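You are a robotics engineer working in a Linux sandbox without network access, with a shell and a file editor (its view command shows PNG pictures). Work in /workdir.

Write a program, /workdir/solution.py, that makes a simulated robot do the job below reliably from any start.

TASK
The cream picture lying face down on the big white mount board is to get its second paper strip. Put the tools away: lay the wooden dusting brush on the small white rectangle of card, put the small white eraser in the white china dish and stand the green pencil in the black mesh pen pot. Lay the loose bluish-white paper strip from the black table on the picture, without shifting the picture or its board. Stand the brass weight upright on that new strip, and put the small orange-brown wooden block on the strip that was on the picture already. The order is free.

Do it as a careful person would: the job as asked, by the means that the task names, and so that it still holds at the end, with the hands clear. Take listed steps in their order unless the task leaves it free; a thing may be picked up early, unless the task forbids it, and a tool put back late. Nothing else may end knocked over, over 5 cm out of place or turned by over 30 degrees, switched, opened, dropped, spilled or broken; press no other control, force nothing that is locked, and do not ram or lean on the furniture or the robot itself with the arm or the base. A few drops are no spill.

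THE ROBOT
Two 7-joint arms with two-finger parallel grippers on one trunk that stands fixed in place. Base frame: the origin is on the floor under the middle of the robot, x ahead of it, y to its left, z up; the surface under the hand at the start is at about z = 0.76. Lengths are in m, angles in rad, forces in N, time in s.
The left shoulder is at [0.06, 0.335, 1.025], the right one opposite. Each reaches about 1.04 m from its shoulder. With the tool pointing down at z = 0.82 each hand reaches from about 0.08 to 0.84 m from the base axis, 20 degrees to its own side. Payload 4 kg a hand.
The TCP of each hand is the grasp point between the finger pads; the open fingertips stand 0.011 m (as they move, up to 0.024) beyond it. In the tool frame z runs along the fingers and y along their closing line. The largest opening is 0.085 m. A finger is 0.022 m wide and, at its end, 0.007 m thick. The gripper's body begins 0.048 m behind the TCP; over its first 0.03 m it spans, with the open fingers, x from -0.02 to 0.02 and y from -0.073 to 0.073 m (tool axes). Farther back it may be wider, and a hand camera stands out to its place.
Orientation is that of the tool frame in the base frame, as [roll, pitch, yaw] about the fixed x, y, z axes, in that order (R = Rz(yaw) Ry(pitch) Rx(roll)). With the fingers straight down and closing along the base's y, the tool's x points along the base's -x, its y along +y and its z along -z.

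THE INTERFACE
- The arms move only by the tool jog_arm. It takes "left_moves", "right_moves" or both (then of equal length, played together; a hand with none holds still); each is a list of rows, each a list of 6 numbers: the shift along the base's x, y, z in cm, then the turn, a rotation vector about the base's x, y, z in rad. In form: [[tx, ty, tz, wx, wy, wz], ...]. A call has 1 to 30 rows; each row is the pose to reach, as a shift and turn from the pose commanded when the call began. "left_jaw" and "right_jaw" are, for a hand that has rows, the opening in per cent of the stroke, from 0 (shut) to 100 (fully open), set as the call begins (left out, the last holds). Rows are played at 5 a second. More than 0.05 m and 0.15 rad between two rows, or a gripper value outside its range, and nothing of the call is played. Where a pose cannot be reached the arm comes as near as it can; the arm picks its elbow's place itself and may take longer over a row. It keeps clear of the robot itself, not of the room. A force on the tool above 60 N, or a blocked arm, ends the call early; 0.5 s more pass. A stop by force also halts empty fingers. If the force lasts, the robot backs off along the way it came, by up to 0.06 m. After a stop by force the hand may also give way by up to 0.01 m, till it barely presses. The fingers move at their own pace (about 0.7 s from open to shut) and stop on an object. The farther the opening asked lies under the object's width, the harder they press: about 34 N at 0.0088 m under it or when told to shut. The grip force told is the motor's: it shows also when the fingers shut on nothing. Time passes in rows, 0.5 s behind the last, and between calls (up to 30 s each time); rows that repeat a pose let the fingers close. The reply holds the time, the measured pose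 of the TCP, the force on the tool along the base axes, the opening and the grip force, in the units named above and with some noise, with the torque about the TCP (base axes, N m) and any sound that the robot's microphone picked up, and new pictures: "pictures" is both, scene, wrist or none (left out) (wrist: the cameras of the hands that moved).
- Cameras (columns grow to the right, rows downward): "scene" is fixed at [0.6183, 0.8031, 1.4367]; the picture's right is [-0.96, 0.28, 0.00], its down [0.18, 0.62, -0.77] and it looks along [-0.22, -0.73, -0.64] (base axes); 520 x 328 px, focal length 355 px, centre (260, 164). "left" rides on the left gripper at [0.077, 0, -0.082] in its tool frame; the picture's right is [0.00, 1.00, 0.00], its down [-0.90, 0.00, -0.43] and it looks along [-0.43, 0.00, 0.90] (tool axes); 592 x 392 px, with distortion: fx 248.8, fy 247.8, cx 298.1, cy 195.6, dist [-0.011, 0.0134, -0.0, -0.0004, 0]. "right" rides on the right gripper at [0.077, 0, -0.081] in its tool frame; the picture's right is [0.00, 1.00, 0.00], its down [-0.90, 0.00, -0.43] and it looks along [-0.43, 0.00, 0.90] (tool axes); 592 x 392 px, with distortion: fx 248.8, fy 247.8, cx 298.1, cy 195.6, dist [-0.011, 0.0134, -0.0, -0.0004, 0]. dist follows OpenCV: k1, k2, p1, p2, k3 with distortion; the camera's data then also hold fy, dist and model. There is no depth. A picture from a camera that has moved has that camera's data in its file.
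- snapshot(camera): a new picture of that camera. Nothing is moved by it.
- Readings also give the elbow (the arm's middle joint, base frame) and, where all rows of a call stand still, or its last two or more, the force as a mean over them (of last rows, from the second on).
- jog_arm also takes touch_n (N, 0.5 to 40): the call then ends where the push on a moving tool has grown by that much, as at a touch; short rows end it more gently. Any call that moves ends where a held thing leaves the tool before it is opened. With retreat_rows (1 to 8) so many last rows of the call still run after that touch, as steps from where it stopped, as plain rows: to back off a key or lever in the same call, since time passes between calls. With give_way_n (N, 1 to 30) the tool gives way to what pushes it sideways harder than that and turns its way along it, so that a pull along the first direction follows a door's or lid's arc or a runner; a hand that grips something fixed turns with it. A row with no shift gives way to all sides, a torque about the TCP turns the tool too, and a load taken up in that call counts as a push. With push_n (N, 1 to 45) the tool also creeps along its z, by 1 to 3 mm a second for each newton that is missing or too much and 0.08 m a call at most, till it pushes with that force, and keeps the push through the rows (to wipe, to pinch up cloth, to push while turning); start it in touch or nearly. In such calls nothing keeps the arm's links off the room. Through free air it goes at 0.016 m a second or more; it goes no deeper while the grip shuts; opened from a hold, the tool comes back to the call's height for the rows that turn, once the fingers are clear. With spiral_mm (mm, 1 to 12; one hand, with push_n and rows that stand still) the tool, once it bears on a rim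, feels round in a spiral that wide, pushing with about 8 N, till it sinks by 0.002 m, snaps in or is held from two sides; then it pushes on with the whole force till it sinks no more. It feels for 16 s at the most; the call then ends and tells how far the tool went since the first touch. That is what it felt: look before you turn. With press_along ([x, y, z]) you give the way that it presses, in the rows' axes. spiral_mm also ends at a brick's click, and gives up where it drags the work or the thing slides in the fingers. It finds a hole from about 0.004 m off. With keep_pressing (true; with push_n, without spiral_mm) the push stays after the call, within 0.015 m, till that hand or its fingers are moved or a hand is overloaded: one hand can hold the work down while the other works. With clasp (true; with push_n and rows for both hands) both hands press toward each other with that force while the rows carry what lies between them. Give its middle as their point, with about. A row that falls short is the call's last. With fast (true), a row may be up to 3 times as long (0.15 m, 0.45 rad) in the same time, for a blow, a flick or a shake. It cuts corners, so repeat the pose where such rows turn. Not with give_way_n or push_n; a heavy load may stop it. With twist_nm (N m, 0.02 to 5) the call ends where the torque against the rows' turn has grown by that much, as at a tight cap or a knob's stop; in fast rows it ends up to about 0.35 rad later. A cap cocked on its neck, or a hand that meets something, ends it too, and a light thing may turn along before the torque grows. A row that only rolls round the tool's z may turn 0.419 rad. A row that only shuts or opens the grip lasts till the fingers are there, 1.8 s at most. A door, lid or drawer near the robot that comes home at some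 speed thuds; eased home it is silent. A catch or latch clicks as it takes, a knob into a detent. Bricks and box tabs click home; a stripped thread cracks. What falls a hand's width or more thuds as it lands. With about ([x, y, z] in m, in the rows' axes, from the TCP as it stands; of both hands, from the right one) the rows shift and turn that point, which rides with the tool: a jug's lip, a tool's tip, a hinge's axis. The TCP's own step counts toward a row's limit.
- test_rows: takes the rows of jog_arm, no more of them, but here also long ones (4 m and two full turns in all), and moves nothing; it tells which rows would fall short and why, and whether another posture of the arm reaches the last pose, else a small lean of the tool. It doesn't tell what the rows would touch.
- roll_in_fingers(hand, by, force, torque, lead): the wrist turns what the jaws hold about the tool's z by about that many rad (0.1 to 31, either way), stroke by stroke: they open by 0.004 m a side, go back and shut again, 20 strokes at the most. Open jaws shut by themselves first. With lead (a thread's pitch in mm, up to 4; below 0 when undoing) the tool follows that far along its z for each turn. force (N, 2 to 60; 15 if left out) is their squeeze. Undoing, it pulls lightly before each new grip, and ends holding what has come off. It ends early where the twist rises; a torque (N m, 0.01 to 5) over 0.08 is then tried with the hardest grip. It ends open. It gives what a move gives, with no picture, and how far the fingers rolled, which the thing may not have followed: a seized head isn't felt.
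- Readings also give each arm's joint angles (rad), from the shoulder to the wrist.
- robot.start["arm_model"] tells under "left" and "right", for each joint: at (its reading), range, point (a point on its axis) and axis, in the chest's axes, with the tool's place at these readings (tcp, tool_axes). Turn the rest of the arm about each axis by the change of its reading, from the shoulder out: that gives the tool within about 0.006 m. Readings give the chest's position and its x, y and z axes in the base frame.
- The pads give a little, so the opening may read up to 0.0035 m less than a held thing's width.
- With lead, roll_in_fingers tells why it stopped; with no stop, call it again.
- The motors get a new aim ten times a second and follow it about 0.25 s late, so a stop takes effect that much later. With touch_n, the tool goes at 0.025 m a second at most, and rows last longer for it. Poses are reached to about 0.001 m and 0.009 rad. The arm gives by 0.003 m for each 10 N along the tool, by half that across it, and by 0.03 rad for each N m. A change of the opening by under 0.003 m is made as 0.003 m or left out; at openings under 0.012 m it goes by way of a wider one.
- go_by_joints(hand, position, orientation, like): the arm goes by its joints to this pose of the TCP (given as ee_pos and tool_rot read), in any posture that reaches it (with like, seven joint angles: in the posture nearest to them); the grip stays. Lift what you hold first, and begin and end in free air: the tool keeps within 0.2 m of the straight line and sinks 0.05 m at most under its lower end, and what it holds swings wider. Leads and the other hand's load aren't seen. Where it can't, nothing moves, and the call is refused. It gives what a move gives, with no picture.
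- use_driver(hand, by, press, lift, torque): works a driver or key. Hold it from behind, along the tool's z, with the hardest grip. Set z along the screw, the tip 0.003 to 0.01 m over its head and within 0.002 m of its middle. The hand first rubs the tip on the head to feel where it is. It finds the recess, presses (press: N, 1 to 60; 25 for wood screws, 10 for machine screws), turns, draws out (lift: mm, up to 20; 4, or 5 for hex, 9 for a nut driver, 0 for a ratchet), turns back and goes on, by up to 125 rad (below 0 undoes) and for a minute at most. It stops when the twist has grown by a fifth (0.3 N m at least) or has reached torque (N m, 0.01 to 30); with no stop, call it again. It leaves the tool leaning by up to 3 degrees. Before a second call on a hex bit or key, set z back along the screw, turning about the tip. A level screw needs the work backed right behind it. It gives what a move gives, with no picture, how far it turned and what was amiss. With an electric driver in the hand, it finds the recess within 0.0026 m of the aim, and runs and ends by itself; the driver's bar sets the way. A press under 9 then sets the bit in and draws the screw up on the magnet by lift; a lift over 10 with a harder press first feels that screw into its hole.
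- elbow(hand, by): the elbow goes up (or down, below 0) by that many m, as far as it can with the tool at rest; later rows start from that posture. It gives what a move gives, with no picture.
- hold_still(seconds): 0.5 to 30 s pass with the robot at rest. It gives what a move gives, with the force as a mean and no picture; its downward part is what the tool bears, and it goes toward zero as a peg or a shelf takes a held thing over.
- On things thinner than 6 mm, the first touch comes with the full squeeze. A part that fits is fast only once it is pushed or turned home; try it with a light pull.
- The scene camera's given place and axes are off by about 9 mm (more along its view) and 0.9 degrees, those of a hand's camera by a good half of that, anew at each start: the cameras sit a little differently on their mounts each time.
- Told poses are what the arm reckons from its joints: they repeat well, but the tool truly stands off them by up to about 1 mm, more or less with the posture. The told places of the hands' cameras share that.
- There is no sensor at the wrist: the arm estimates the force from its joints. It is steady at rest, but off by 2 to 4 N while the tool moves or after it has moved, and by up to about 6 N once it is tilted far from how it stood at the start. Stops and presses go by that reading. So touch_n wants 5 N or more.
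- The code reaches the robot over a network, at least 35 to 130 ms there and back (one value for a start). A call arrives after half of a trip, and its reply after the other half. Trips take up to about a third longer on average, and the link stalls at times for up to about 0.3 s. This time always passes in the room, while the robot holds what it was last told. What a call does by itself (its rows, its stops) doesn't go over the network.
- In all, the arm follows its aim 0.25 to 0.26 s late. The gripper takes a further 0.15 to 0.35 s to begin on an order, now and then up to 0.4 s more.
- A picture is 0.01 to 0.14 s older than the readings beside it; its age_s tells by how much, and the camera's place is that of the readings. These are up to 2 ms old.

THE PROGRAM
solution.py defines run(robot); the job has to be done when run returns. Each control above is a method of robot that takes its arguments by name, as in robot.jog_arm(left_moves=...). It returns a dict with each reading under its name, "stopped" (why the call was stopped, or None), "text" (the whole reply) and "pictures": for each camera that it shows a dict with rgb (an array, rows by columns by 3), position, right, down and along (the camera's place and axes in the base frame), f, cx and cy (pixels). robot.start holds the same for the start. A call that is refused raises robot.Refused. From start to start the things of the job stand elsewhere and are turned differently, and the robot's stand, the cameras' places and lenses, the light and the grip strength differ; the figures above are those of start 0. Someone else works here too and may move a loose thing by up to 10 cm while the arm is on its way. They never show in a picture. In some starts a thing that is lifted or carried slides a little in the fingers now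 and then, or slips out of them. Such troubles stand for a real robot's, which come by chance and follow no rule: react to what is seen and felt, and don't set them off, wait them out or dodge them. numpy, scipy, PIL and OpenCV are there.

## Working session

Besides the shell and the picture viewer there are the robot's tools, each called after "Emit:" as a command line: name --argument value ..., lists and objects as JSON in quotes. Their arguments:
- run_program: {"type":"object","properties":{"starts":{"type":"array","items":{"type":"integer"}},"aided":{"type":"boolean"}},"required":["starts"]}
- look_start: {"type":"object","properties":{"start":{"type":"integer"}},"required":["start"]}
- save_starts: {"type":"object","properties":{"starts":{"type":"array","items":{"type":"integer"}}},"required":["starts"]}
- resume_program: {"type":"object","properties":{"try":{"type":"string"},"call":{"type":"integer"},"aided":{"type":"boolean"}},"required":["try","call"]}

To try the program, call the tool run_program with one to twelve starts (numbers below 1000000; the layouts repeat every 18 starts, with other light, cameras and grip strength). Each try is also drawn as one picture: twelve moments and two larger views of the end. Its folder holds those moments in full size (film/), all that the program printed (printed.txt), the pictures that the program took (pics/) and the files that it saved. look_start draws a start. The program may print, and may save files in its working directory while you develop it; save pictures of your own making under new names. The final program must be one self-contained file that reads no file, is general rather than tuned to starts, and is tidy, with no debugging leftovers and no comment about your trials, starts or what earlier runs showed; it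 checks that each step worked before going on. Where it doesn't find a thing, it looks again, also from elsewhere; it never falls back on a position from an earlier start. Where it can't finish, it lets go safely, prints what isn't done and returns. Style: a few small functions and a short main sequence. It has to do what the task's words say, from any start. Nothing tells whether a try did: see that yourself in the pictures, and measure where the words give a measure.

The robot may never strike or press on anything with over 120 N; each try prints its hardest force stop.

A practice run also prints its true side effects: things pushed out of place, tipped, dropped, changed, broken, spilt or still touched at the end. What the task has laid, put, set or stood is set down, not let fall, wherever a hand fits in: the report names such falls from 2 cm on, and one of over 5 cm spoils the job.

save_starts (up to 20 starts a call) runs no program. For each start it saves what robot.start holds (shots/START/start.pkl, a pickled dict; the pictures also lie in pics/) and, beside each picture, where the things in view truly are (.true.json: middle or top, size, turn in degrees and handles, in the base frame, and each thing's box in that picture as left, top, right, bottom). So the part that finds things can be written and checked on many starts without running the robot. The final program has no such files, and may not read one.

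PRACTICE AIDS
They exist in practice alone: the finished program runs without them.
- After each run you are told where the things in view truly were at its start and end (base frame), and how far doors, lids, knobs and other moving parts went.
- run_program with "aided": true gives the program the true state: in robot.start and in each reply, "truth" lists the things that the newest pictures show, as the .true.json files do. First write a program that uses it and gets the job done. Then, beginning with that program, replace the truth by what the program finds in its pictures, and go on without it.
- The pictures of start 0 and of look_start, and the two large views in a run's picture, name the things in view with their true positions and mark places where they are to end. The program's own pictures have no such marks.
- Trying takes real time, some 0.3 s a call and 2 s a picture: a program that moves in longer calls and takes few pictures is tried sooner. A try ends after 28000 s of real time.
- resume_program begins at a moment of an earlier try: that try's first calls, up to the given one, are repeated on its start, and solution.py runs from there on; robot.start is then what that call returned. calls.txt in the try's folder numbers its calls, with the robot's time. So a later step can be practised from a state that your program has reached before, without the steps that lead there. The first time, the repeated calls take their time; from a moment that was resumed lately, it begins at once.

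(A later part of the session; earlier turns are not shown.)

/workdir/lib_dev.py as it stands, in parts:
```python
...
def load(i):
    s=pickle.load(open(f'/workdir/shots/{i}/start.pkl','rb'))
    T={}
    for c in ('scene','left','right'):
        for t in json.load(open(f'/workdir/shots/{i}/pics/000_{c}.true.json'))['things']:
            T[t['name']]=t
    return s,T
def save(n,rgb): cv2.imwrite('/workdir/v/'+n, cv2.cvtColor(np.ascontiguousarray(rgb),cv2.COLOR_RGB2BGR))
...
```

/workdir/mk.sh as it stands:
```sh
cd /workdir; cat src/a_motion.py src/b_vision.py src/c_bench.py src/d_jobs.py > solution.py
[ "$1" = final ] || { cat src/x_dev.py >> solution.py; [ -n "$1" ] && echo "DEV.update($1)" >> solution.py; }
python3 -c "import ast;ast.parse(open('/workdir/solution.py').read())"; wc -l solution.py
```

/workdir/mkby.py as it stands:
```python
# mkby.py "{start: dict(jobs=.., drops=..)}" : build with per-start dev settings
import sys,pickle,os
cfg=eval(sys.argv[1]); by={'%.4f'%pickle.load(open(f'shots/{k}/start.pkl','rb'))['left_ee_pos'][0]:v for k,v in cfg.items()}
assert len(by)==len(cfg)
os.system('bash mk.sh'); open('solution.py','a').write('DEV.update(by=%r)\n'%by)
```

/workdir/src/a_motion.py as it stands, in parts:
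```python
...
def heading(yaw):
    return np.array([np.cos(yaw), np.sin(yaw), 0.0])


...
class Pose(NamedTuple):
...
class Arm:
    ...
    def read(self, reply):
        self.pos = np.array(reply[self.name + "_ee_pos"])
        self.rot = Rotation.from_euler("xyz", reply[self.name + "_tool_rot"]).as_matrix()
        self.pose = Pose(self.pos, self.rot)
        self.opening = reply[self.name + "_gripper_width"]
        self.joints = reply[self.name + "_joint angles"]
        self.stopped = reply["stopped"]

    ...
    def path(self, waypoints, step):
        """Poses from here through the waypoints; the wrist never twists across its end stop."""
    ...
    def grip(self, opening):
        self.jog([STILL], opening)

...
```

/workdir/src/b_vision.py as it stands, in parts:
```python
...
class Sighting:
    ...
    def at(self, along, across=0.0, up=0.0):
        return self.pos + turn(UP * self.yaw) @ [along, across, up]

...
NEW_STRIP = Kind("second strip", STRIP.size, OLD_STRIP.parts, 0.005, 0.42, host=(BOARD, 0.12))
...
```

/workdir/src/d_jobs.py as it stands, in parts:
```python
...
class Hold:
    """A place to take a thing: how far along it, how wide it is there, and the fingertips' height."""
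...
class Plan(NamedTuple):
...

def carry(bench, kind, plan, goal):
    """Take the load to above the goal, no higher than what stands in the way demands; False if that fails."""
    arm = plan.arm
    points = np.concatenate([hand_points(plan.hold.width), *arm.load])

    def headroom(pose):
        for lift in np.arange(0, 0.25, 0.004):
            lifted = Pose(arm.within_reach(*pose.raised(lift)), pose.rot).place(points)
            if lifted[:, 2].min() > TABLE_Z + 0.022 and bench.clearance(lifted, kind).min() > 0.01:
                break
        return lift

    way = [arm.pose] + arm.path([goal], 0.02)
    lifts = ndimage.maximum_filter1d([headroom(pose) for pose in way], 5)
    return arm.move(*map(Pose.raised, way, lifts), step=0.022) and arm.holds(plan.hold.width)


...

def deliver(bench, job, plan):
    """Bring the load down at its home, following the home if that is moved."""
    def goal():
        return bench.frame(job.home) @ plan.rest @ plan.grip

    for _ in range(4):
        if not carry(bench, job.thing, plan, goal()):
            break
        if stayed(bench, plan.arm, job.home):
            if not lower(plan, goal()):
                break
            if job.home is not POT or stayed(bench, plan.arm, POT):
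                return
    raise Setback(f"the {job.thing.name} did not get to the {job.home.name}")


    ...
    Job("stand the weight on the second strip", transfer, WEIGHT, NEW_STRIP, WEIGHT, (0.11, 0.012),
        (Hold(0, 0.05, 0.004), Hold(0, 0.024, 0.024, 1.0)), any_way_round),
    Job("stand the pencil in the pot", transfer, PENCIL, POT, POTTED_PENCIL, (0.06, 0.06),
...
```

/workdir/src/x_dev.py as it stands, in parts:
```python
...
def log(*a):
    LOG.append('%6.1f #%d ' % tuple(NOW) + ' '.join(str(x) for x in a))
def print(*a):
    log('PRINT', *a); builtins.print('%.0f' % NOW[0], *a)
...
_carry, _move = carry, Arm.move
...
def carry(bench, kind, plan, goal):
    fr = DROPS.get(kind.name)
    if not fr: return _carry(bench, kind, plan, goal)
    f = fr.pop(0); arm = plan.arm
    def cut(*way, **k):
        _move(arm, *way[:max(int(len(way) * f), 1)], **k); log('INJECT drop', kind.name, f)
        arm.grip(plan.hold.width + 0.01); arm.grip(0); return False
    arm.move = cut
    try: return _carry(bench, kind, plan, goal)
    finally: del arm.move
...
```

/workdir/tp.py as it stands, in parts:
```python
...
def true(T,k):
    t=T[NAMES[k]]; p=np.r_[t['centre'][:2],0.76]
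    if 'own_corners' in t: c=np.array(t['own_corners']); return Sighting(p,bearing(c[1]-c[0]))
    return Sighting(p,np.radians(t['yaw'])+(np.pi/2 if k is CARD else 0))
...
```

View /tmp/m.png

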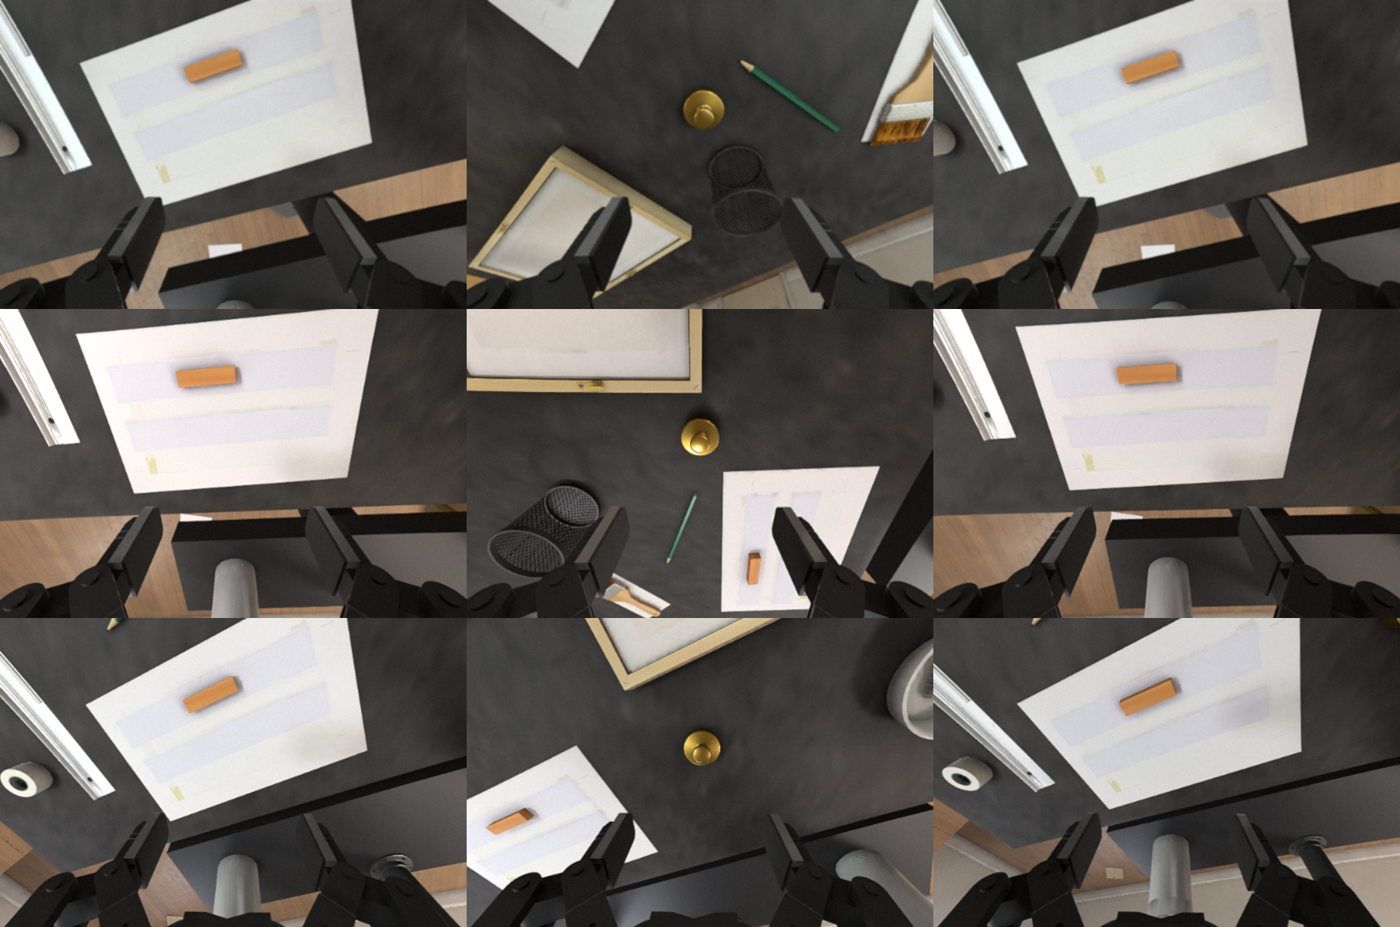

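```bash
cd /workdir && python3 - <<'E'
from PIL import Image
W,H=592,392
im=Image.new('RGB',(W*3,H*2))
for i,n in enumerate(['082','084','093','146','155','194']):
    im.paste(Image.open(f'runs/046_start92/pics/{n}_left.png').convert('RGB'),(i%3*W,i//3*H))
im.resize((1400,618)).save('/tmp/m.png')
E
```

```text
(no output)
```

View /tmp/m.png

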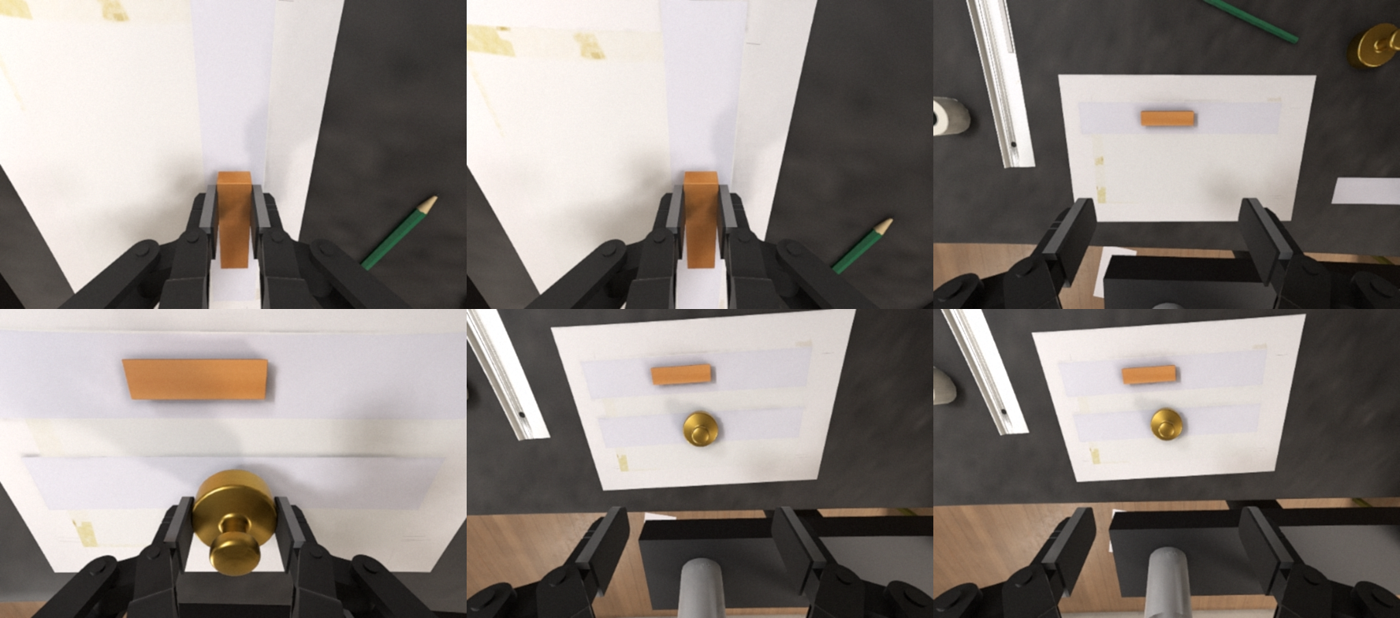

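```bash
cd /workdir && python3 - <<'E'
import json,glob,numpy as np
for s in range(18):
    T={}
    for f in glob.glob(f'shots/{s}/pics/*.true.json'):
        t=json.load(open(f)); t=t if isinstance(t,list) else t.get('things',t)
        T.update({x['name']:x for x in t})
    try: w=np.array(T['brass paper weight']['centre'][:2]); o=T["picture's paper strip"]; b=np.array(T['white mount board']['centre'][:2])
    except KeyError as e: print(s,'missing',e); continue
    c=np.array(o['own_corners'])[:,:2]; m=c.mean(0); u=c[0]-c[1]; u/=np.linalg.norm(u); v=np.array([-u[1],u[0]])
    v*=np.sign((b-m)@v); g=m+u*((b-m)@u)+v*0.072
    def over(*pts):
        L=0
        for p,q in zip(pts,pts[1:]):
            P=np.linspace(p,q,200)-m; d=np.hypot(np.maximum(abs(P@u)-0.0375,0),np.maximum(abs(P@v)-0.01,0)); L+=(d<0.027).mean()*np.linalg.norm(q-p)
        return L*100
    via=g+u*np.clip((w-g)@u,-0.1,0.1)
    print(s,'weight in strip frame %.2f %.2f'%((w-g)@u,(w-g)@v),'len %.0f'%(100*np.linalg.norm(w-g)),'over block %.1f cm, with entry %.1f'%(over(w,g),over(w,via,g)))
E
```

```text
0 weight in strip frame -0.19 -0.21 len 29 over block 3.4 cm, with entry 0.0
1 weight in strip frame -0.29 -0.05 len 29 over block 0.0 cm, with entry 0.0
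2 weight in strip frame -0.24 -0.17 len 29 over block 0.0 cm, with entry 0.0
3 weight in strip frame -0.24 -0.06 len 25 over block 0.0 cm, with entry 0.0
4 weight in strip frame -0.35 -0.06 len 35 over block 0.0 cm, with entry 0.0
5 weight in strip frame -0.35 -0.11 len 37 over block 0.0 cm, with entry 0.0
6 weight in strip frame -0.35 -0.06 len 36 over block 0.0 cm, with entry 0.0
7 weight in strip frame -0.30 -0.07 len 30 over block 0.0 cm, with entry 0.0
8 weight in strip frame -0.14 -0.17 len 22 over block 4.1 cm, with entry 0.0
9 weight in strip frame -0.13 -0.24 len 28 over block 6.8 cm, with entry 0.0
10 weight in strip frame -0.33 -0.04 len 33 over block 0.0 cm, with entry 0.0
11 weight in strip frame -0.05 -0.22 len 23 over block 7.5 cm, with entry 5.1
12 weight in strip frame -0.22 -0.04 len 23 over block 0.0 cm, with entry 0.0
13 weight in strip frame -0.31 -0.10 len 33 over block 0.0 cm, with entry 0.0
14 weight in strip frame -0.26 -0.10 len 28 over block 0.0 cm, with entry 0.0
15 weight in strip frame -0.21 -0.17 len 27 over block 0.0 cm, with entry 0.0
16 weight in strip frame -0.12 -0.27 len 30 over block 7.4 cm, with entry 0.0
17 weight in strip frame -0.34 -0.11 len 35 over block 0.0 cm, with entry 0.0
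```

```bash
cd /workdir && python3 - <<'E'
p='src/d_jobs.py'; s=open(p).read()
def rep(a,b):
    global s
    assert s.count(a)==1,(a,s.count(a)); s=s.replace(a,b)
rep('''def carry(bench, kind, plan, goal):
    """Take the load to above the goal, no higher than what stands in the way demands; False if that fails."""''',
'''def carry(bench, kind, plan, *waypoints):
    """Take the load along above the waypoints, no higher than what stands in the way demands; False if that fails."""''')
rep("way = [arm.pose] + arm.path([goal], 0.02)","way = [arm.pose] + arm.path(waypoints, 0.02)")
rep('''def deliver(bench, job, plan):''','''def way_in(bench, home, arm, goal):
    """Waypoints to the goal; the second strip is entered lengthwise, so that nothing is carried over the block."""
    lengthways = heading(bench.at[home].yaw)
    entry = goal.pos + lengthways * np.clip((arm.pos - goal.pos) @ lengthways, -0.1, 0.1)
    return [Pose(entry, goal.rot), goal] if home is NEW_STRIP else [goal]


def deliver(bench, job, plan):''')
rep("if not carry(bench, job.thing, plan, goal()):","if not carry(bench, job.thing, plan, *way_in(bench, job.home, plan.arm, goal())):")
rep("(Hold(0, 0.05, 0.004), Hold(0, 0.024, 0.024, 1.0)), any_way_round)","(Hold(0, 0.022, 0.028),), any_way_round)")
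open(p,'w').write(s)
p='src/x_dev.py'; s=open(p).read()
s=s.replace("def carry(bench, kind, plan, goal):","def carry(bench, kind, plan, *goal):").replace("_carry(bench, kind, plan, goal)","_carry(bench, kind, plan, *goal)")
open(p,'w').write(s)
E
bash mk.sh "jobs=[0,1,2,3,4]"
```

```text
1179 solution.py
```

Emit:
run_program --starts '[89,88,92,94]' --aided true

```text
start 89: the program ran to its end; ended at 238 s after 122 calls; force stops 0; side effects: none; picture: runs/048_start89/film.png
truly, at the start (base frame, m): flat dusting brush middle [0.458, 0.37, 0.765], turned 0.0 degrees; mount board offcut middle [0.901, 0.322, 0.761], turned 115.0 degrees; eraser middle [0.484, 0.299, 0.767], turned -143.0 degrees; white china dish middle [0.594, -0.251, 0.781], turned -165.0 degrees; green pencil middle [0.687, 0.413, 0.764], turned 78.0 degrees; pen pot middle [0.769, 0.118, 0.809], turned 60.0 degrees; paper strip middle [0.48, -0.08, 0.76], its own corners [[0.452, 0.068, 0.76], [0.462, -0.229, 0.76], [0.508, -0.228, 0.761], [0.498, 0.069, 0.761]], 100% lying open; watercolour picture middle [0.525, 0.32, 0.761], its own corners [[0.437, 0.459, 0.762], [0.448, 0.176, 0.762], [0.612, 0.182, 0.762], [0.601, 0.465, 0.762]], 100% lying open; brass paper weight middle [0.638, -0.014, 0.782], turned 7.0 degrees; pine offcut middle [0.554, 0.08, 0.767], turned 132.0 degrees; picture's paper strip middle [0.582, 0.33, 0.762], its own corners [[0.553, 0.478, 0.763], [0.565, 0.181, 0.763], [0.612, 0.183, 0.762], [0.599, 0.48, 0.762]], 100% lying open; near turn button middle [0.691, -0.183, 0.792], turned to 0.0 degrees (shut 0.0, open 90.0); white mount board middle [0.526, 0.318, 0.761], turned -88.0 degrees; left turn button middle [0.803, 0.019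, 0.792], turned to 0.0 degrees (shut 0.0, open 90.0)
truly, at the end (base frame, m): flat dusting brush middle [0.901, 0.322, 0.766], turned 24.0 degrees; mount board offcut middle [0.901, 0.322, 0.761], turned 115.0 degrees; eraser middle [0.593, -0.251, 0.771], turned -165.0 degrees; white china dish middle [0.594, -0.251, 0.781], turned -165.0 degrees; green pencil middle [0.687, 0.413, 0.764], turned 78.0 degrees; pen pot middle [0.769, 0.118, 0.809], turned 60.0 degrees; paper strip middle [0.511, 0.328, 0.761], its own corners [[0.478, 0.474, 0.762], [0.498, 0.178, 0.762], [0.544, 0.181, 0.763], [0.524, 0.477, 0.762]], 100% lying open; watercolour picture middle [0.525, 0.32, 0.761], its own corners [[0.437, 0.459, 0.762], [0.448, 0.176, 0.762], [0.612, 0.182, 0.762], [0.601, 0.465, 0.762]], 100% lying open; brass paper weight middle [0.512, 0.327, 0.783], turned 11.0 degrees; pine offcut middle [0.581, 0.33, 0.768], turned 93.0 degrees; picture's paper strip middle [0.582, 0.33, 0.762], its own corners [[0.553, 0.478, 0.763], [0.565, 0.181, 0.763], [0.611, 0.183, 0.762], [0.599, 0.48, 0.762]], 100% lying open; bone folder middle [0.475, -0.6, 0.763], turned 78.0 degrees; fourth length of tape middle [0.549, 0.668, 0.775], its own corners [[0.556, 0.684, 0.761], [0.549, 0.652, 0.761], [0.55, 0.651, 0.79], [0.557, 0.684, 0.79]], 19% lying open; third length of tape middle [0.564, 0.642, 0.775], its own corners [[0.55, 0.651, 0.761], [0.58, 0.64, 0.761], [0.581, 0.641, 0.79], [0.55, 0.65, 0.79]], 18% lying open; opened tape roll middle [0.571, 0.664, 0.775], turned -90.0 degrees; second length of tape middle [0.592, 0.654, 0.775], its own corners [[0.581, 0.64, 0.761], [0.595, 0.673, 0.761], [0.596, 0.669, 0.79], [0.582, 0.641, 0.79]], 19% lying open
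truly, parts that move: near turn button turns from 0 (shut) to 90 (open) degrees: 0 at the start, 0 to 0 on the way, 0 at the end; left turn button turns from 0 (shut) to 90 (open) degrees: 0 at the start, 0 to 0 on the way, 0 at the end
238 All done.
238 END picture 0 board 0 old 1 strip top 5

start 88: the program ran to its end; ended at 258 s after 136 calls; force stops 0; side effects: none; picture: runs/048_start88/film.png
truly, at the start (base frame, m): flat dusting brush middle [0.408, 0.27, 0.765], turned 0.0 degrees; mount board offcut middle [0.892, 0.322, 0.761], turned 52.0 degrees; eraser middle [0.432, 0.107, 0.767], turned -3.0 degrees; white china dish middle [0.478, -0.421, 0.781], turned 134.0 degrees; green pencil middle [0.806, 0.2, 0.764], turned -166.0 degrees; pen pot middle [0.841, 0.081, 0.809], turned 53.0 degrees; paper strip middle [0.43, -0.18, 0.76], its own corners [[0.402, -0.032, 0.76], [0.412, -0.329, 0.76], [0.458, -0.328, 0.761], [0.448, -0.031, 0.761]], 100% lying open; watercolour picture middle [0.475, 0.22, 0.761], its own corners [[0.387, 0.359, 0.762], [0.398, 0.076, 0.763], [0.562, 0.082, 0.762], [0.551, 0.365, 0.762]], 100% lying open; brass paper weight middle [0.737, 0.113, 0.782], turned -69.0 degrees; pine offcut middle [0.674, 0.311, 0.767], turned -130.0 degrees; picture's paper strip middle [0.532, 0.23, 0.762], its own corners [[0.503, 0.378, 0.763], [0.515, 0.081, 0.763], [0.562, 0.083, 0.762], [0.549, 0.38, 0.762]], 100% lying open; white mount board middle [0.476, 0.218, 0.761], turned -88.0 degrees; near turn button middle [0.64, -0.283, 0.792], turned to 0.0 degrees (shut 0.0, open 90.0); left turn button middle [0.753, -0.081, 0.792], turned to 0.0 degrees (shut 0.0, open 90.0)
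truly, at the end (base frame, m): flat dusting brush middle [0.893, 0.322, 0.766], turned -38.0 degrees; mount board offcut middle [0.892, 0.322, 0.761], turned 52.0 degrees; eraser middle [0.484, -0.422, 0.771], turned -15.0 degrees; white china dish middle [0.478, -0.421, 0.781], turned 134.0 degrees; green pencil middle [0.806, 0.2, 0.764], turned -166.0 degrees; pen pot middle [0.841, 0.081, 0.809], turned 53.0 degrees; paper strip middle [0.461, 0.223, 0.761], its own corners [[0.431, 0.37, 0.762], [0.446, 0.073, 0.763], [0.492, 0.076, 0.763], [0.477, 0.372, 0.762]], 100% lying open; watercolour picture middle [0.475, 0.22, 0.761], its own corners [[0.388, 0.359, 0.762], [0.398, 0.076, 0.762], [0.562, 0.082, 0.762], [0.552, 0.365, 0.762]], 100% lying open; brass paper weight middle [0.462, 0.224, 0.783], turned -31.0 degrees; pine offcut middle [0.533, 0.232, 0.768], turned 92.0 degrees; picture's paper strip middle [0.532, 0.23, 0.762], its own corners [[0.503, 0.378, 0.763], [0.515, 0.081, 0.763], [0.561, 0.083, 0.762], [0.55, 0.38, 0.762]], 100% lying open; fourth length of tape middle [0.499, 0.568, 0.775], its own corners [[0.506, 0.584, 0.761], [0.499, 0.552, 0.761], [0.5, 0.551, 0.79], [0.507, 0.584, 0.79]], 19% lying open; third length of tape middle [0.514, 0.542, 0.775], its own corners [[0.5, 0.551, 0.761], [0.53, 0.54, 0.761], [0.531, 0.541, 0.79], [0.5, 0.55, 0.79]], 18% lying open; opened tape roll middle [0.521, 0.564, 0.775], turned -90.0 degrees; first length of tape middle [0.527, 0.583, 0.776], its own corners [[0.545, 0.573, 0.761], [0.506, 0.584, 0.764], [0.505, 0.584, 0.79], [0.545, 0.569, 0.79]], 18% lying open; bone folder middle [0.425, -0.7, 0.763], turned 78.0 degrees
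truly, parts that move: near turn button turns from 0 (shut) to 90 (open) degrees: 0 at the start, 0 to 0 on the way, 0 at the end; left turn button turns from 0 (shut) to 90 (open) degrees: 0 at the start, 0 to 0 on the way, 0 at the end
201 Setback: the fingers did not close on the weight.
212 Still to do: stand the weight on the second strip.
258 All done.
258 END picture 1 board 0 old 1 strip top 3

start 92: the program ran to its end; ended at 242 s after 122 calls; force stops 0; side effects: none; picture: runs/048_start92/film.png
truly, at the start (base frame, m): flat dusting brush middle [0.358, 0.37, 0.765], turned 0.0 degrees; mount board offcut middle [0.739, 0.444, 0.761], turned 45.0 degrees; eraser middle [0.373, 0.242, 0.767], turned 78.0 degrees; white china dish middle [0.505, -0.14, 0.781], turned -90.0 degrees; green pencil middle [0.621, 0.26, 0.764], turned 71.0 degrees; pen pot middle [0.788, 0.201, 0.809], turned -114.0 degrees; paper strip middle [0.38, -0.08, 0.76], its own corners [[0.352, 0.068, 0.76], [0.362, -0.229, 0.76], [0.408, -0.228, 0.761], [0.398, 0.069, 0.761]], 100% lying open; watercolour picture middle [0.425, 0.32, 0.761], its own corners [[0.337, 0.459, 0.762], [0.348, 0.176, 0.763], [0.512, 0.182, 0.762], [0.501, 0.465, 0.762]], 100% lying open; brass paper weight middle [0.586, 0.082, 0.782], turned -68.0 degrees; pine offcut middle [0.752, 0.306, 0.767], turned 36.0 degrees; picture's paper strip middle [0.482, 0.33, 0.762], its own corners [[0.453, 0.478, 0.763], [0.465, 0.181, 0.763], [0.512, 0.183, 0.762], [0.499, 0.48, 0.762]], 100% lying open; white mount board middle [0.426, 0.318, 0.761], turned -88.0 degrees; third length of tape middle [0.464, 0.642, 0.775], its own corners [[0.45, 0.651, 0.761], [0.48, 0.64, 0.761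], [0.481, 0.641, 0.79], [0.45, 0.65, 0.79]], 18% lying open; aluminium ruler middle [0.622, 0.583, 0.764], turned -88.0 degrees; second length of tape middle [0.492, 0.654, 0.775], its own corners [[0.481, 0.64, 0.761], [0.495, 0.673, 0.761], [0.496, 0.669, 0.79], [0.482, 0.641, 0.79]], 19% lying open; opened tape roll middle [0.471, 0.664, 0.775], turned -90.0 degrees
truly, at the end (base frame, m): flat dusting brush middle [0.74, 0.444, 0.766], turned -46.0 degrees; mount board offcut middle [0.739, 0.444, 0.761], turned 45.0 degrees; eraser middle [0.502, -0.139, 0.771], turned 180.0 degrees; white china dish middle [0.505, -0.14, 0.781], turned -90.0 degrees; green pencil middle [0.621, 0.26, 0.764], turned 71.0 degrees; pen pot middle [0.788, 0.201, 0.809], turned -114.0 degrees; paper strip middle [0.412, 0.324, 0.761], its own corners [[0.379, 0.471, 0.762], [0.398, 0.174, 0.762], [0.444, 0.177, 0.763], [0.426, 0.474, 0.762]], 100% lying open; watercolour picture middle [0.425, 0.32, 0.761], its own corners [[0.337, 0.459, 0.762], [0.348, 0.176, 0.762], [0.512, 0.182, 0.762], [0.501, 0.465, 0.762]], 100% lying open; brass paper weight middle [0.412, 0.324, 0.783], turned -21.0 degrees; pine offcut middle [0.482, 0.331, 0.768], turned 92.0 degrees; picture's paper strip middle [0.482, 0.33, 0.762], its own corners [[0.453, 0.478, 0.763], [0.465, 0.181, 0.763], [0.512, 0.183, 0.762], [0.499, 0.48, 0.762]], 100% lying open; third length of tape middle [0.464, 0.642, 0.775], its own corners [[0.45, 0.651, 0.761], [0.48, 0.64, 0.761], [0.481, 0.641, 0.79], [0.45, 0.65, 0.79]], 18% lying open; bone folder middle [0.375, -0.6, 0.763], turned 78.0 degrees; opened tape roll middle [0.471, 0.664, 0.775], turned -90.0 degrees; second length of tape middle [0.492, 0.654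, 0.775], its own corners [[0.481, 0.64, 0.761], [0.495, 0.673, 0.761], [0.496, 0.669, 0.79], [0.482, 0.641, 0.79]], 19% lying open; first length of tape middle [0.477, 0.683, 0.776], its own corners [[0.495, 0.673, 0.761], [0.456, 0.684, 0.764], [0.455, 0.684, 0.79], [0.495, 0.669, 0.79]], 18% lying open
truly, parts that move: left turn button turns from 0 (shut) to 90 (open) degrees: 0 at the start, 0 to 0 on the way, 0 at the end; near turn button turns from 0 (shut) to 90 (open) degrees: 0 at the start, 0 to 0 on the way, 0 at the end
242 All done.
242 END picture 1 board 0 old 0 strip top 3

start 94: the program ran to its end; ended at 246 s after 122 calls; force stops 0; side effects: none; picture: runs/048_start94/film.png
truly, at the start (base frame, m): flat dusting brush middle [0.308, 0.27, 0.765], turned 0.0 degrees; mount board offcut middle [0.775, 0.299, 0.761], turned 149.0 degrees; eraser middle [0.328, 0.205, 0.767], turned 57.0 degrees; white china dish middle [0.4, -0.419, 0.781], turned 97.0 degrees; green pencil middle [0.572, 0.24, 0.764], turned 108.0 degrees; pen pot middle [0.711, 0.067, 0.809], turned -81.0 degrees; paper strip middle [0.33, -0.18, 0.76], its own corners [[0.302, -0.032, 0.76], [0.312, -0.329, 0.76], [0.358, -0.328, 0.761], [0.348, -0.031, 0.761]], 100% lying open; watercolour picture middle [0.375, 0.22, 0.761], its own corners [[0.287, 0.359, 0.762], [0.298, 0.076, 0.762], [0.462, 0.082, 0.762], [0.451, 0.365, 0.762]], 100% lying open; brass paper weight middle [0.432, -0.129, 0.782], turned 2.0 degrees; pine offcut middle [0.594, -0.012, 0.767], turned -87.0 degrees; picture's paper strip middle [0.432, 0.23, 0.762], its own corners [[0.403, 0.378, 0.763], [0.415, 0.081, 0.763], [0.462, 0.083, 0.762], [0.449, 0.38,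 0.762]], 100% lying open; near turn button middle [0.54, -0.283, 0.792], turned to 0.0 degrees (shut 0.0, open 90.0); left turn button middle [0.653, -0.081, 0.792], turned to 0.0 degrees (shut 0.0, open 90.0); filler sheet middle [0.665, -0.271, 0.785], its own corners [[0.57, -0.116, 0.785], [0.57, -0.426, 0.785], [0.76, -0.426, 0.785], [0.76, -0.116, 0.785]], 100% lying open; white window mat middle [0.665, -0.271, 0.784], turned -90.0 degrees; white mount board middle [0.376, 0.218, 0.761], turned -88.0 degrees
truly, at the end (base frame, m): flat dusting brush middle [0.776, 0.3, 0.766], turned 59.0 degrees; mount board offcut middle [0.775, 0.299, 0.761], turned 149.0 degrees; eraser middle [0.404, -0.42, 0.771], turned -15.0 degrees; white china dish middle [0.4, -0.419, 0.781], turned 97.0 degrees; green pencil middle [0.572, 0.24, 0.764], turned 108.0 degrees; pen pot middle [0.711, 0.067, 0.809], turned -81.0 degrees; paper strip middle [0.362, 0.221, 0.761], its own corners [[0.333, 0.369, 0.762], [0.346, 0.072, 0.763], [0.392, 0.074, 0.763], [0.379, 0.371, 0.763]], 100% lying open; watercolour picture middle [0.375, 0.22, 0.761], its own corners [[0.287, 0.359, 0.762], [0.298, 0.076, 0.762], [0.462, 0.082, 0.762], [0.451, 0.365, 0.762]], 100% lying open; brass paper weight middle [0.363, 0.222, 0.783], turned 48.0 degrees; pine offcut middle [0.433, 0.23, 0.768], turned -88.0 degrees; picture's paper strip middle [0.432, 0.23, 0.762], its own corners [[0.403, 0.378, 0.763], [0.415, 0.081, 0.763], [0.461, 0.083, 0.762], [0.449, 0.38, 0.762]], 100% lying open; fourth length of tape middle [0.399, 0.568, 0.775], its own corners [[0.406, 0.584, 0.761], [0.399, 0.552, 0.761], [0.4, 0.551, 0.79], [0.407, 0.584, 0.79]], 19% lying open; opened tape roll middle [0.421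, 0.564, 0.775], turned -90.0 degrees; third length of tape middle [0.414, 0.542, 0.775], its own corners [[0.4, 0.551, 0.761], [0.43, 0.54, 0.761], [0.431, 0.541, 0.79], [0.4, 0.55, 0.79]], 18% lying open; second length of tape middle [0.442, 0.554, 0.775], its own corners [[0.431, 0.54, 0.761], [0.445, 0.573, 0.761], [0.446, 0.569, 0.79], [0.432, 0.541, 0.79]], 19% lying open; bone folder middle [0.325, -0.7, 0.763], turned 78.0 degrees
truly, parts that move: near turn button turns from 0 (shut) to 90 (open) degrees: 0 at the start, 0 to 0 on the way, 0 at the end; left turn button turns from 0 (shut) to 90 (open) degrees: 0 at the start, 0 to 0 on the way, 0 at the end; right turn button turns from 0 (shut) to 90 (open) degrees: 0 at the start, 0 to 0 on the way, 0 at the end
246 All done.
246 END picture 0 board 0 old 1 strip top 3
```

```bash
cd /workdir && for s in 88 89 92; do echo == $s; grep -A200 "PLAN weight" runs/048_start$s/log.txt | grep -v "go_by\|truth .*tape" | sed 's/ q \[[^]]*\]//' | cut -c1-170 | head -$([ $s = 88 ] && echo 44 || echo 22); done
```

```text
== 88
 187.7 #91 PLAN weight left cost 0.66 Hold(along=0, width=0.022, tips=0.028, cost=0.0) pitch 0.13 tilt 0.00
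 192.9 #93   locate weight moved 0.0003 score 0.76 [0.7372, 0.1123] yaw 0 err 0.2 -0.7
 194.4 #94 jog_arm l 4 {'left_jaw': 58.8} [0.7351, 0.1135, 0.8737] w0.0501 F [-1, 1, -1] 
 194.4 #95   locate weight moved 0.0007 score 0.73 [0.7368, 0.1118] yaw 0 err -0.2 -1.2
 195.8 #96 jog_arm l 1 {'left_jaw': 49.4} [0.7339, 0.1126, 0.8635] w0.0420 F [0, 0, 0] 
 195.8 #96    truth brass paper weight [0.737, 0.113, 0.782] -> [0.687, 0.076, 0.782] yaw -69.0 -63.0 tilt 0 None
 198.6 #97 jog_arm l 11 {'touch_n': 8} [0.7343, 0.113, 0.8137] w0.0420 F [-1, -1, 1] 
 199.9 #98 jog_arm l 1 {'left_jaw': 0.0} [0.7341, 0.1132, 0.8134] w0.0000 F [-1, 0, -1] 
 201.3 #99 jog_arm l 1 {'left_jaw': 49.4} [0.7346, 0.1129, 0.8138] w0.0423 F [0, 0, 0] 
 201.3 #99 PRINT Setback: the fingers did not close on the weight.
 202.6 #100 jog_arm l 4 {} [0.7341, 0.1135, 0.9435] w0.0423 F [0, 0, 0] 
 208.9 #102 jog_arm l 1 {'left_jaw': 100.0} [0.4197, 0.2338, 0.9646] w0.0851 F [-1, 1, 1] 
 208.9 #103   locate second strip moved 0.0007 score 0.83 [0.4619, 0.2223] yaw 93 err 0.9 -0.7
 212.5 #105   locate weight moved 0.0617 score 0.85 [0.6869, 0.0755] yaw 0 err -0.1 -0.5
 212.5 #105   locate second strip moved 0.0043 score 0.22 [0.4606, 0.2205] yaw 94 err -0.4 -2.5
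 212.5 #105 PRINT Still to do: stand the weight on the second strip.
 212.5 #105 PLAN weight left cost 0.52 Hold(along=0, width=0.022, tips=0.028, cost=0.0) pitch 0.00 tilt 0.00
 215.0 #107   locate weight moved 0.0004 score 0.73 [0.6873, 0.0754] yaw 0 err 0.3 -0.6
 216.5 #108 jog_arm l 4 {'left_jaw': 58.8} [0.6869, 0.0758, 0.8724] w0.0504 F [0, -1, 0] 
 216.5 #109   locate weight moved 0.0006 score 0.70 [0.6872, 0.0747] yaw 0 err 0.2 -1.3
 217.9 #110 jog_arm l 1 {'left_jaw': 49.4} [0.687, 0.0745, 0.8612] w0.0423 F [-1, 0, 0] 
 220.4 #111 jog_arm l 10 {'touch_n': 8} [0.6875, 0.0751, 0.8124] w0.0423 F [-1, 1, 0] 
 222.1 #112 jog_arm l 1 {'left_jaw': 0.0} [0.6877, 0.0753, 0.8126] w0.0235 F [0, 2, 0] 
 226.8 #113 jog_arm l 20 {} [0.4604, 0.2207, 0.8385] w0.0235 F [-1, 0, -5] 
 226.8 #113    truth brass paper weight [0.687, 0.076, 0.782] -> [0.46, 0.221, 0.808] yaw -63.0 -30.0 tilt 0 None
 226.8 #114   locate second strip moved 0.0060 score 0.49 [0.4621, 0.2237] yaw 93 err 1.1 0.7
 227.8 #115 jog_arm l 1 {} [0.462, 0.2233, 0.8381] w0.0235 F [1, 0, -5] 
 227.8 #115    truth brass paper weight [0.46, 0.221, 0.808] -> [0.461, 0.224, 0.808] yaw -30.0 -30.0 tilt 0 None
 228.9 #116 jog_arm l 3 {'touch_n': 7} [0.4622, 0.2236, 0.825] w0.0235 F [0, 0, -4] 
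 228.9 #116    truth brass paper weight [0.461, 0.224, 0.808] -> [0.462, 0.224, 0.795] yaw -30.0 -31.0 tilt 1 None
 231.3 #117 jog_arm l 9 {'touch_n': 5} [0.4623, 0.2234, 0.8168] w0.0235 F [0, 0, -4] 
 231.3 #117    truth brass paper weight [0.462, 0.224, 0.795] -> [0.462, 0.224, 0.787] yaw -31.0 -31.0 tilt 0 None
 232.6 #118 jog_arm l 1 {'left_jaw': 42.4} [0.4623, 0.2234, 0.817] w0.0361 F [1, 1, -2] 
 232.6 #118    truth brass paper weight [0.462, 0.224, 0.787] -> [0.462, 0.224, 0.783] yaw -31.0 -31.0 tilt 0 None
 233.8 #119 jog_arm l 3 {} [0.4623, 0.224, 0.8471] w0.0364 F [0, 0, -1] 
 234.9 #120 jog_arm l 3 {} [0.4623, 0.2237, 0.943] w0.0364 F [1, 1, -1] 
 238.1 #122 jog_arm l 1 {'left_jaw': 100.0} [0.4205, 0.2348, 0.9643] w0.0851 F [0, 0, 0] 
 238.1 #123   locate weight moved 0.0008 score 0.79 [0.4626, 0.2231] yaw 33 err 0.6 -0.9
 238.1 #123   locate second strip moved 0.0014 score 0.74 [0.4621, 0.2225] yaw 93 err 1.1 -0.5
 242.0 #125   locate brush moved 0.0002 score 0.77 [0.8937, 0.3209] yaw -38 err 0.7 -1.1
 242.0 #125   locate card moved 0.0001 score 0.78 [0.892, 0.3216] yaw 142 err 0.0 -0.4
 246.9 #128   locate eraser in the dish moved 0.0007 score 0.52 [0.4867, -0.4219] yaw -15 err 2.7 0.1
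 246.9 #128   locate dish moved 0.0004 score 0.83 [0.477, -0.4209] yaw 0 err -1.0 0.1
 252.1 #131   locate block moved 0.0004 score 0.83 [0.5327, 0.2305] yaw -88 err -0.3 -1.5
== 89
 189.5 #92 PLAN weight left cost 0.56 Hold(along=0, width=0.022, tips=0.028, cost=0.0) pitch 0.00 tilt 0.00
 194.5 #94   locate weight moved 0.0007 score 0.87 [0.6384, -0.015] yaw 0 err 0.4 -1.0
 196.2 #95 jog_arm l 4 {'left_jaw': 58.8} [0.6382, -0.0148, 0.8728] w0.0499 F [0, 0, 0] 
 196.2 #96   locate weight moved 0.0002 score 0.81 [0.6382, -0.0152] yaw 0 err 0.2 -1.2
 197.6 #97 jog_arm l 1 {'left_jaw': 49.4} [0.6387, -0.0148, 0.8623] w0.0421 F [0, -1, 0] 
 200.3 #98 jog_arm l 11 {'touch_n': 8} [0.6377, -0.0149, 0.8114] w0.0421 F [1, -2, 0] 
 202.2 #99 jog_arm l 1 {'left_jaw': 0.0} [0.6378, -0.0146, 0.8128] w0.0237 F [0, 0, 3] 
 207.2 #100 jog_arm l 22 {} [0.5109, 0.326, 0.8372] w0.0237 F [0, -1, -4] 
 207.2 #100    truth brass paper weight [0.638, -0.014, 0.782] -> [0.511, 0.326, 0.807] yaw 7.0 11.0 tilt 0 None
 207.2 #101   locate second strip moved 0.0012 score 0.54 [0.5123, 0.3269] yaw 94 err 1.3 -0.1
 208.7 #102 jog_arm l 3 {'touch_n': 7} [0.513, 0.3272, 0.8255] w0.0237 F [0, -1, -3] 
 208.7 #102    truth brass paper weight [0.511, 0.326, 0.807] -> [0.513, 0.327, 0.795] yaw 11.0 11.0 tilt 0 None
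 211.0 #103 jog_arm l 9 {'touch_n': 5} [0.5124, 0.3269, 0.817] w0.0237 F [0, 1, -2] 
 211.0 #103    truth brass paper weight [0.513, 0.327, 0.795] -> [0.512, 0.327, 0.786] yaw 11.0 11.0 tilt 0 None
 212.2 #104 jog_arm l 1 {'left_jaw': 42.4} [0.5124, 0.3269, 0.817] w0.0359 F [0, 1, 0] 
 212.2 #104    truth brass paper weight [0.512, 0.327, 0.786] -> [0.512, 0.327, 0.783] yaw 11.0 11.0 tilt 0 None
 213.3 #105 jog_arm l 3 {} [0.5123, 0.3268, 0.8471] w0.0359 F [0, 0, 0] 
 214.5 #106 jog_arm l 3 {} [0.5126, 0.3269, 0.9427] w0.0359 F [1, 0, -1] 
 217.4 #108 jog_arm l 1 {'left_jaw': 100.0} [0.4688, 0.3267, 0.9645] w0.0853 F [1, 0, 0] 
 217.4 #109   locate weight moved 0.0013 score 0.82 [0.5125, 0.3257] yaw 4 err 0.5 -1.3
 217.4 #109   locate second strip moved 0.0009 score 0.73 [0.5118, 0.3268] yaw 94 err 0.8 -1.2
 221.2 #111   locate brush moved 0.0003 score 0.83 [0.9022, 0.3207] yaw 24 err 1.2 -1.3
== 92
 194.4 #92 PLAN weight left cost 0.46 Hold(along=0, width=0.022, tips=0.028, cost=0.0) pitch 0.00 tilt 0.00
 198.1 #94   locate weight moved 0.0014 score 0.72 [0.585, 0.0824] yaw 0 err -1.0 0.4
 199.7 #95 jog_arm l 4 {'left_jaw': 58.8} [0.5854, 0.0823, 0.8726] w0.0505 F [-1, -2, -1] 
 199.7 #96   locate weight moved 0.0004 score 0.71 [0.5847, 0.0827] yaw 0 err -1.3 0.7
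 201.1 #97 jog_arm l 1 {'left_jaw': 49.4} [0.5838, 0.0833, 0.862] w0.0425 F [-1, 0, -2] 
 203.6 #98 jog_arm l 10 {'touch_n': 8} [0.5852, 0.0826, 0.812] w0.0425 F [0, 0, 0] 
 205.4 #99 jog_arm l 1 {'left_jaw': 0.0} [0.5851, 0.0825, 0.8123] w0.0236 F [-1, -1, -1] 
 209.8 #100 jog_arm l 19 {} [0.411, 0.3247, 0.837] w0.0236 F [-1, -2, -4] 
 209.8 #100    truth brass paper weight [0.586, 0.082, 0.782] -> [0.413, 0.325, 0.807] yaw -68.0 -20.0 tilt 0 None
 209.8 #101   locate second strip moved 0.0011 score 0.46 [0.4109, 0.3244] yaw 94 err -1.1 0.4
 211.1 #102 jog_arm l 3 {'touch_n': 7} [0.4116, 0.3243, 0.8255] w0.0236 F [-1, -1, -4] 
 211.1 #102    truth brass paper weight [0.413, 0.325, 0.807] -> [0.413, 0.324, 0.796] yaw -20.0 -20.0 tilt 0 None
 213.5 #103 jog_arm l 9 {'touch_n': 5} [0.4104, 0.3244, 0.8174] w0.0236 F [-2, -1, -6] 
 213.5 #103    truth brass paper weight [0.413, 0.324, 0.796] -> [0.412, 0.324, 0.787] yaw -20.0 -20.0 tilt 0 None
 214.6 #104 jog_arm l 1 {'left_jaw': 42.4} [0.4105, 0.3244, 0.8176] w0.0360 F [-1, -1, -2] 
 214.6 #104    truth brass paper weight [0.412, 0.324, 0.787] -> [0.412, 0.324, 0.783] yaw -20.0 -21.0 tilt 0 None
 215.8 #105 jog_arm l 3 {} [0.4106, 0.3239, 0.8468] w0.0360 F [0, -2, 1] 
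 216.9 #106 jog_arm l 3 {} [0.4106, 0.3247, 0.9434] w0.0360 F [-1, 1, -1] 
 219.9 #108 jog_arm l 1 {'left_jaw': 100.0} [0.4088, 0.3246, 0.9695] w0.0853 F [-1, 0, 1] 
 219.9 #109   locate weight moved 0.0016 score 0.88 [0.4124, 0.3239] yaw 49 err 0.4 -0.1
 219.9 #109   locate second strip moved 0.0012 score 0.69 [0.4116, 0.3239] yaw 93 err -0.4 -0.1
 223.1 #111   locate brush moved 0.0004 score 0.80 [0.7397, 0.4438] yaw -46 err -0.3 -0.2
```

```bash
cd /workdir && sed -i 's/(Hold(0, 0.022, 0.028),)/(Hold(0, 0.024, 0.028),)/' src/d_jobs.py && python3 - <<'E'
p='src/x_dev.py'; s=open(p).read()
a="""        _move(arm, *way[:max(int(len(way) * f), 1)], **k); log('INJECT drop', kind.name, f)
        arm.grip(plan.hold.width + 0.01); arm.grip(0); return False"""
b="""        n = max(int(len(way) * f), 1); _move(arm, *way[:n], **k); log('INJECT drop', kind.name, f)
        _move(arm, *(way[n:n + 4] or way[-1:]), opening=plan.hold.width + 0.006, **k); arm.grip(0); return False"""
assert a in s; open(p,'w').write(s.replace(a,b))
E
python3 mkby.py "{17:dict(jobs=[0,1,2,3,4],drops=dict(weight=[0.55,0.2])),11:dict(jobs=[0,1,2,3,4],drops=dict(weight=[0.45,0.1])),9:dict(jobs=[0,1,2,3,4],drops=dict(weight=[0.4,0.1])),4:dict(jobs=[0,1,2,3,4],drops=dict(weight=[0.42,0.3]))}"
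```

```text
1178 solution.py
```

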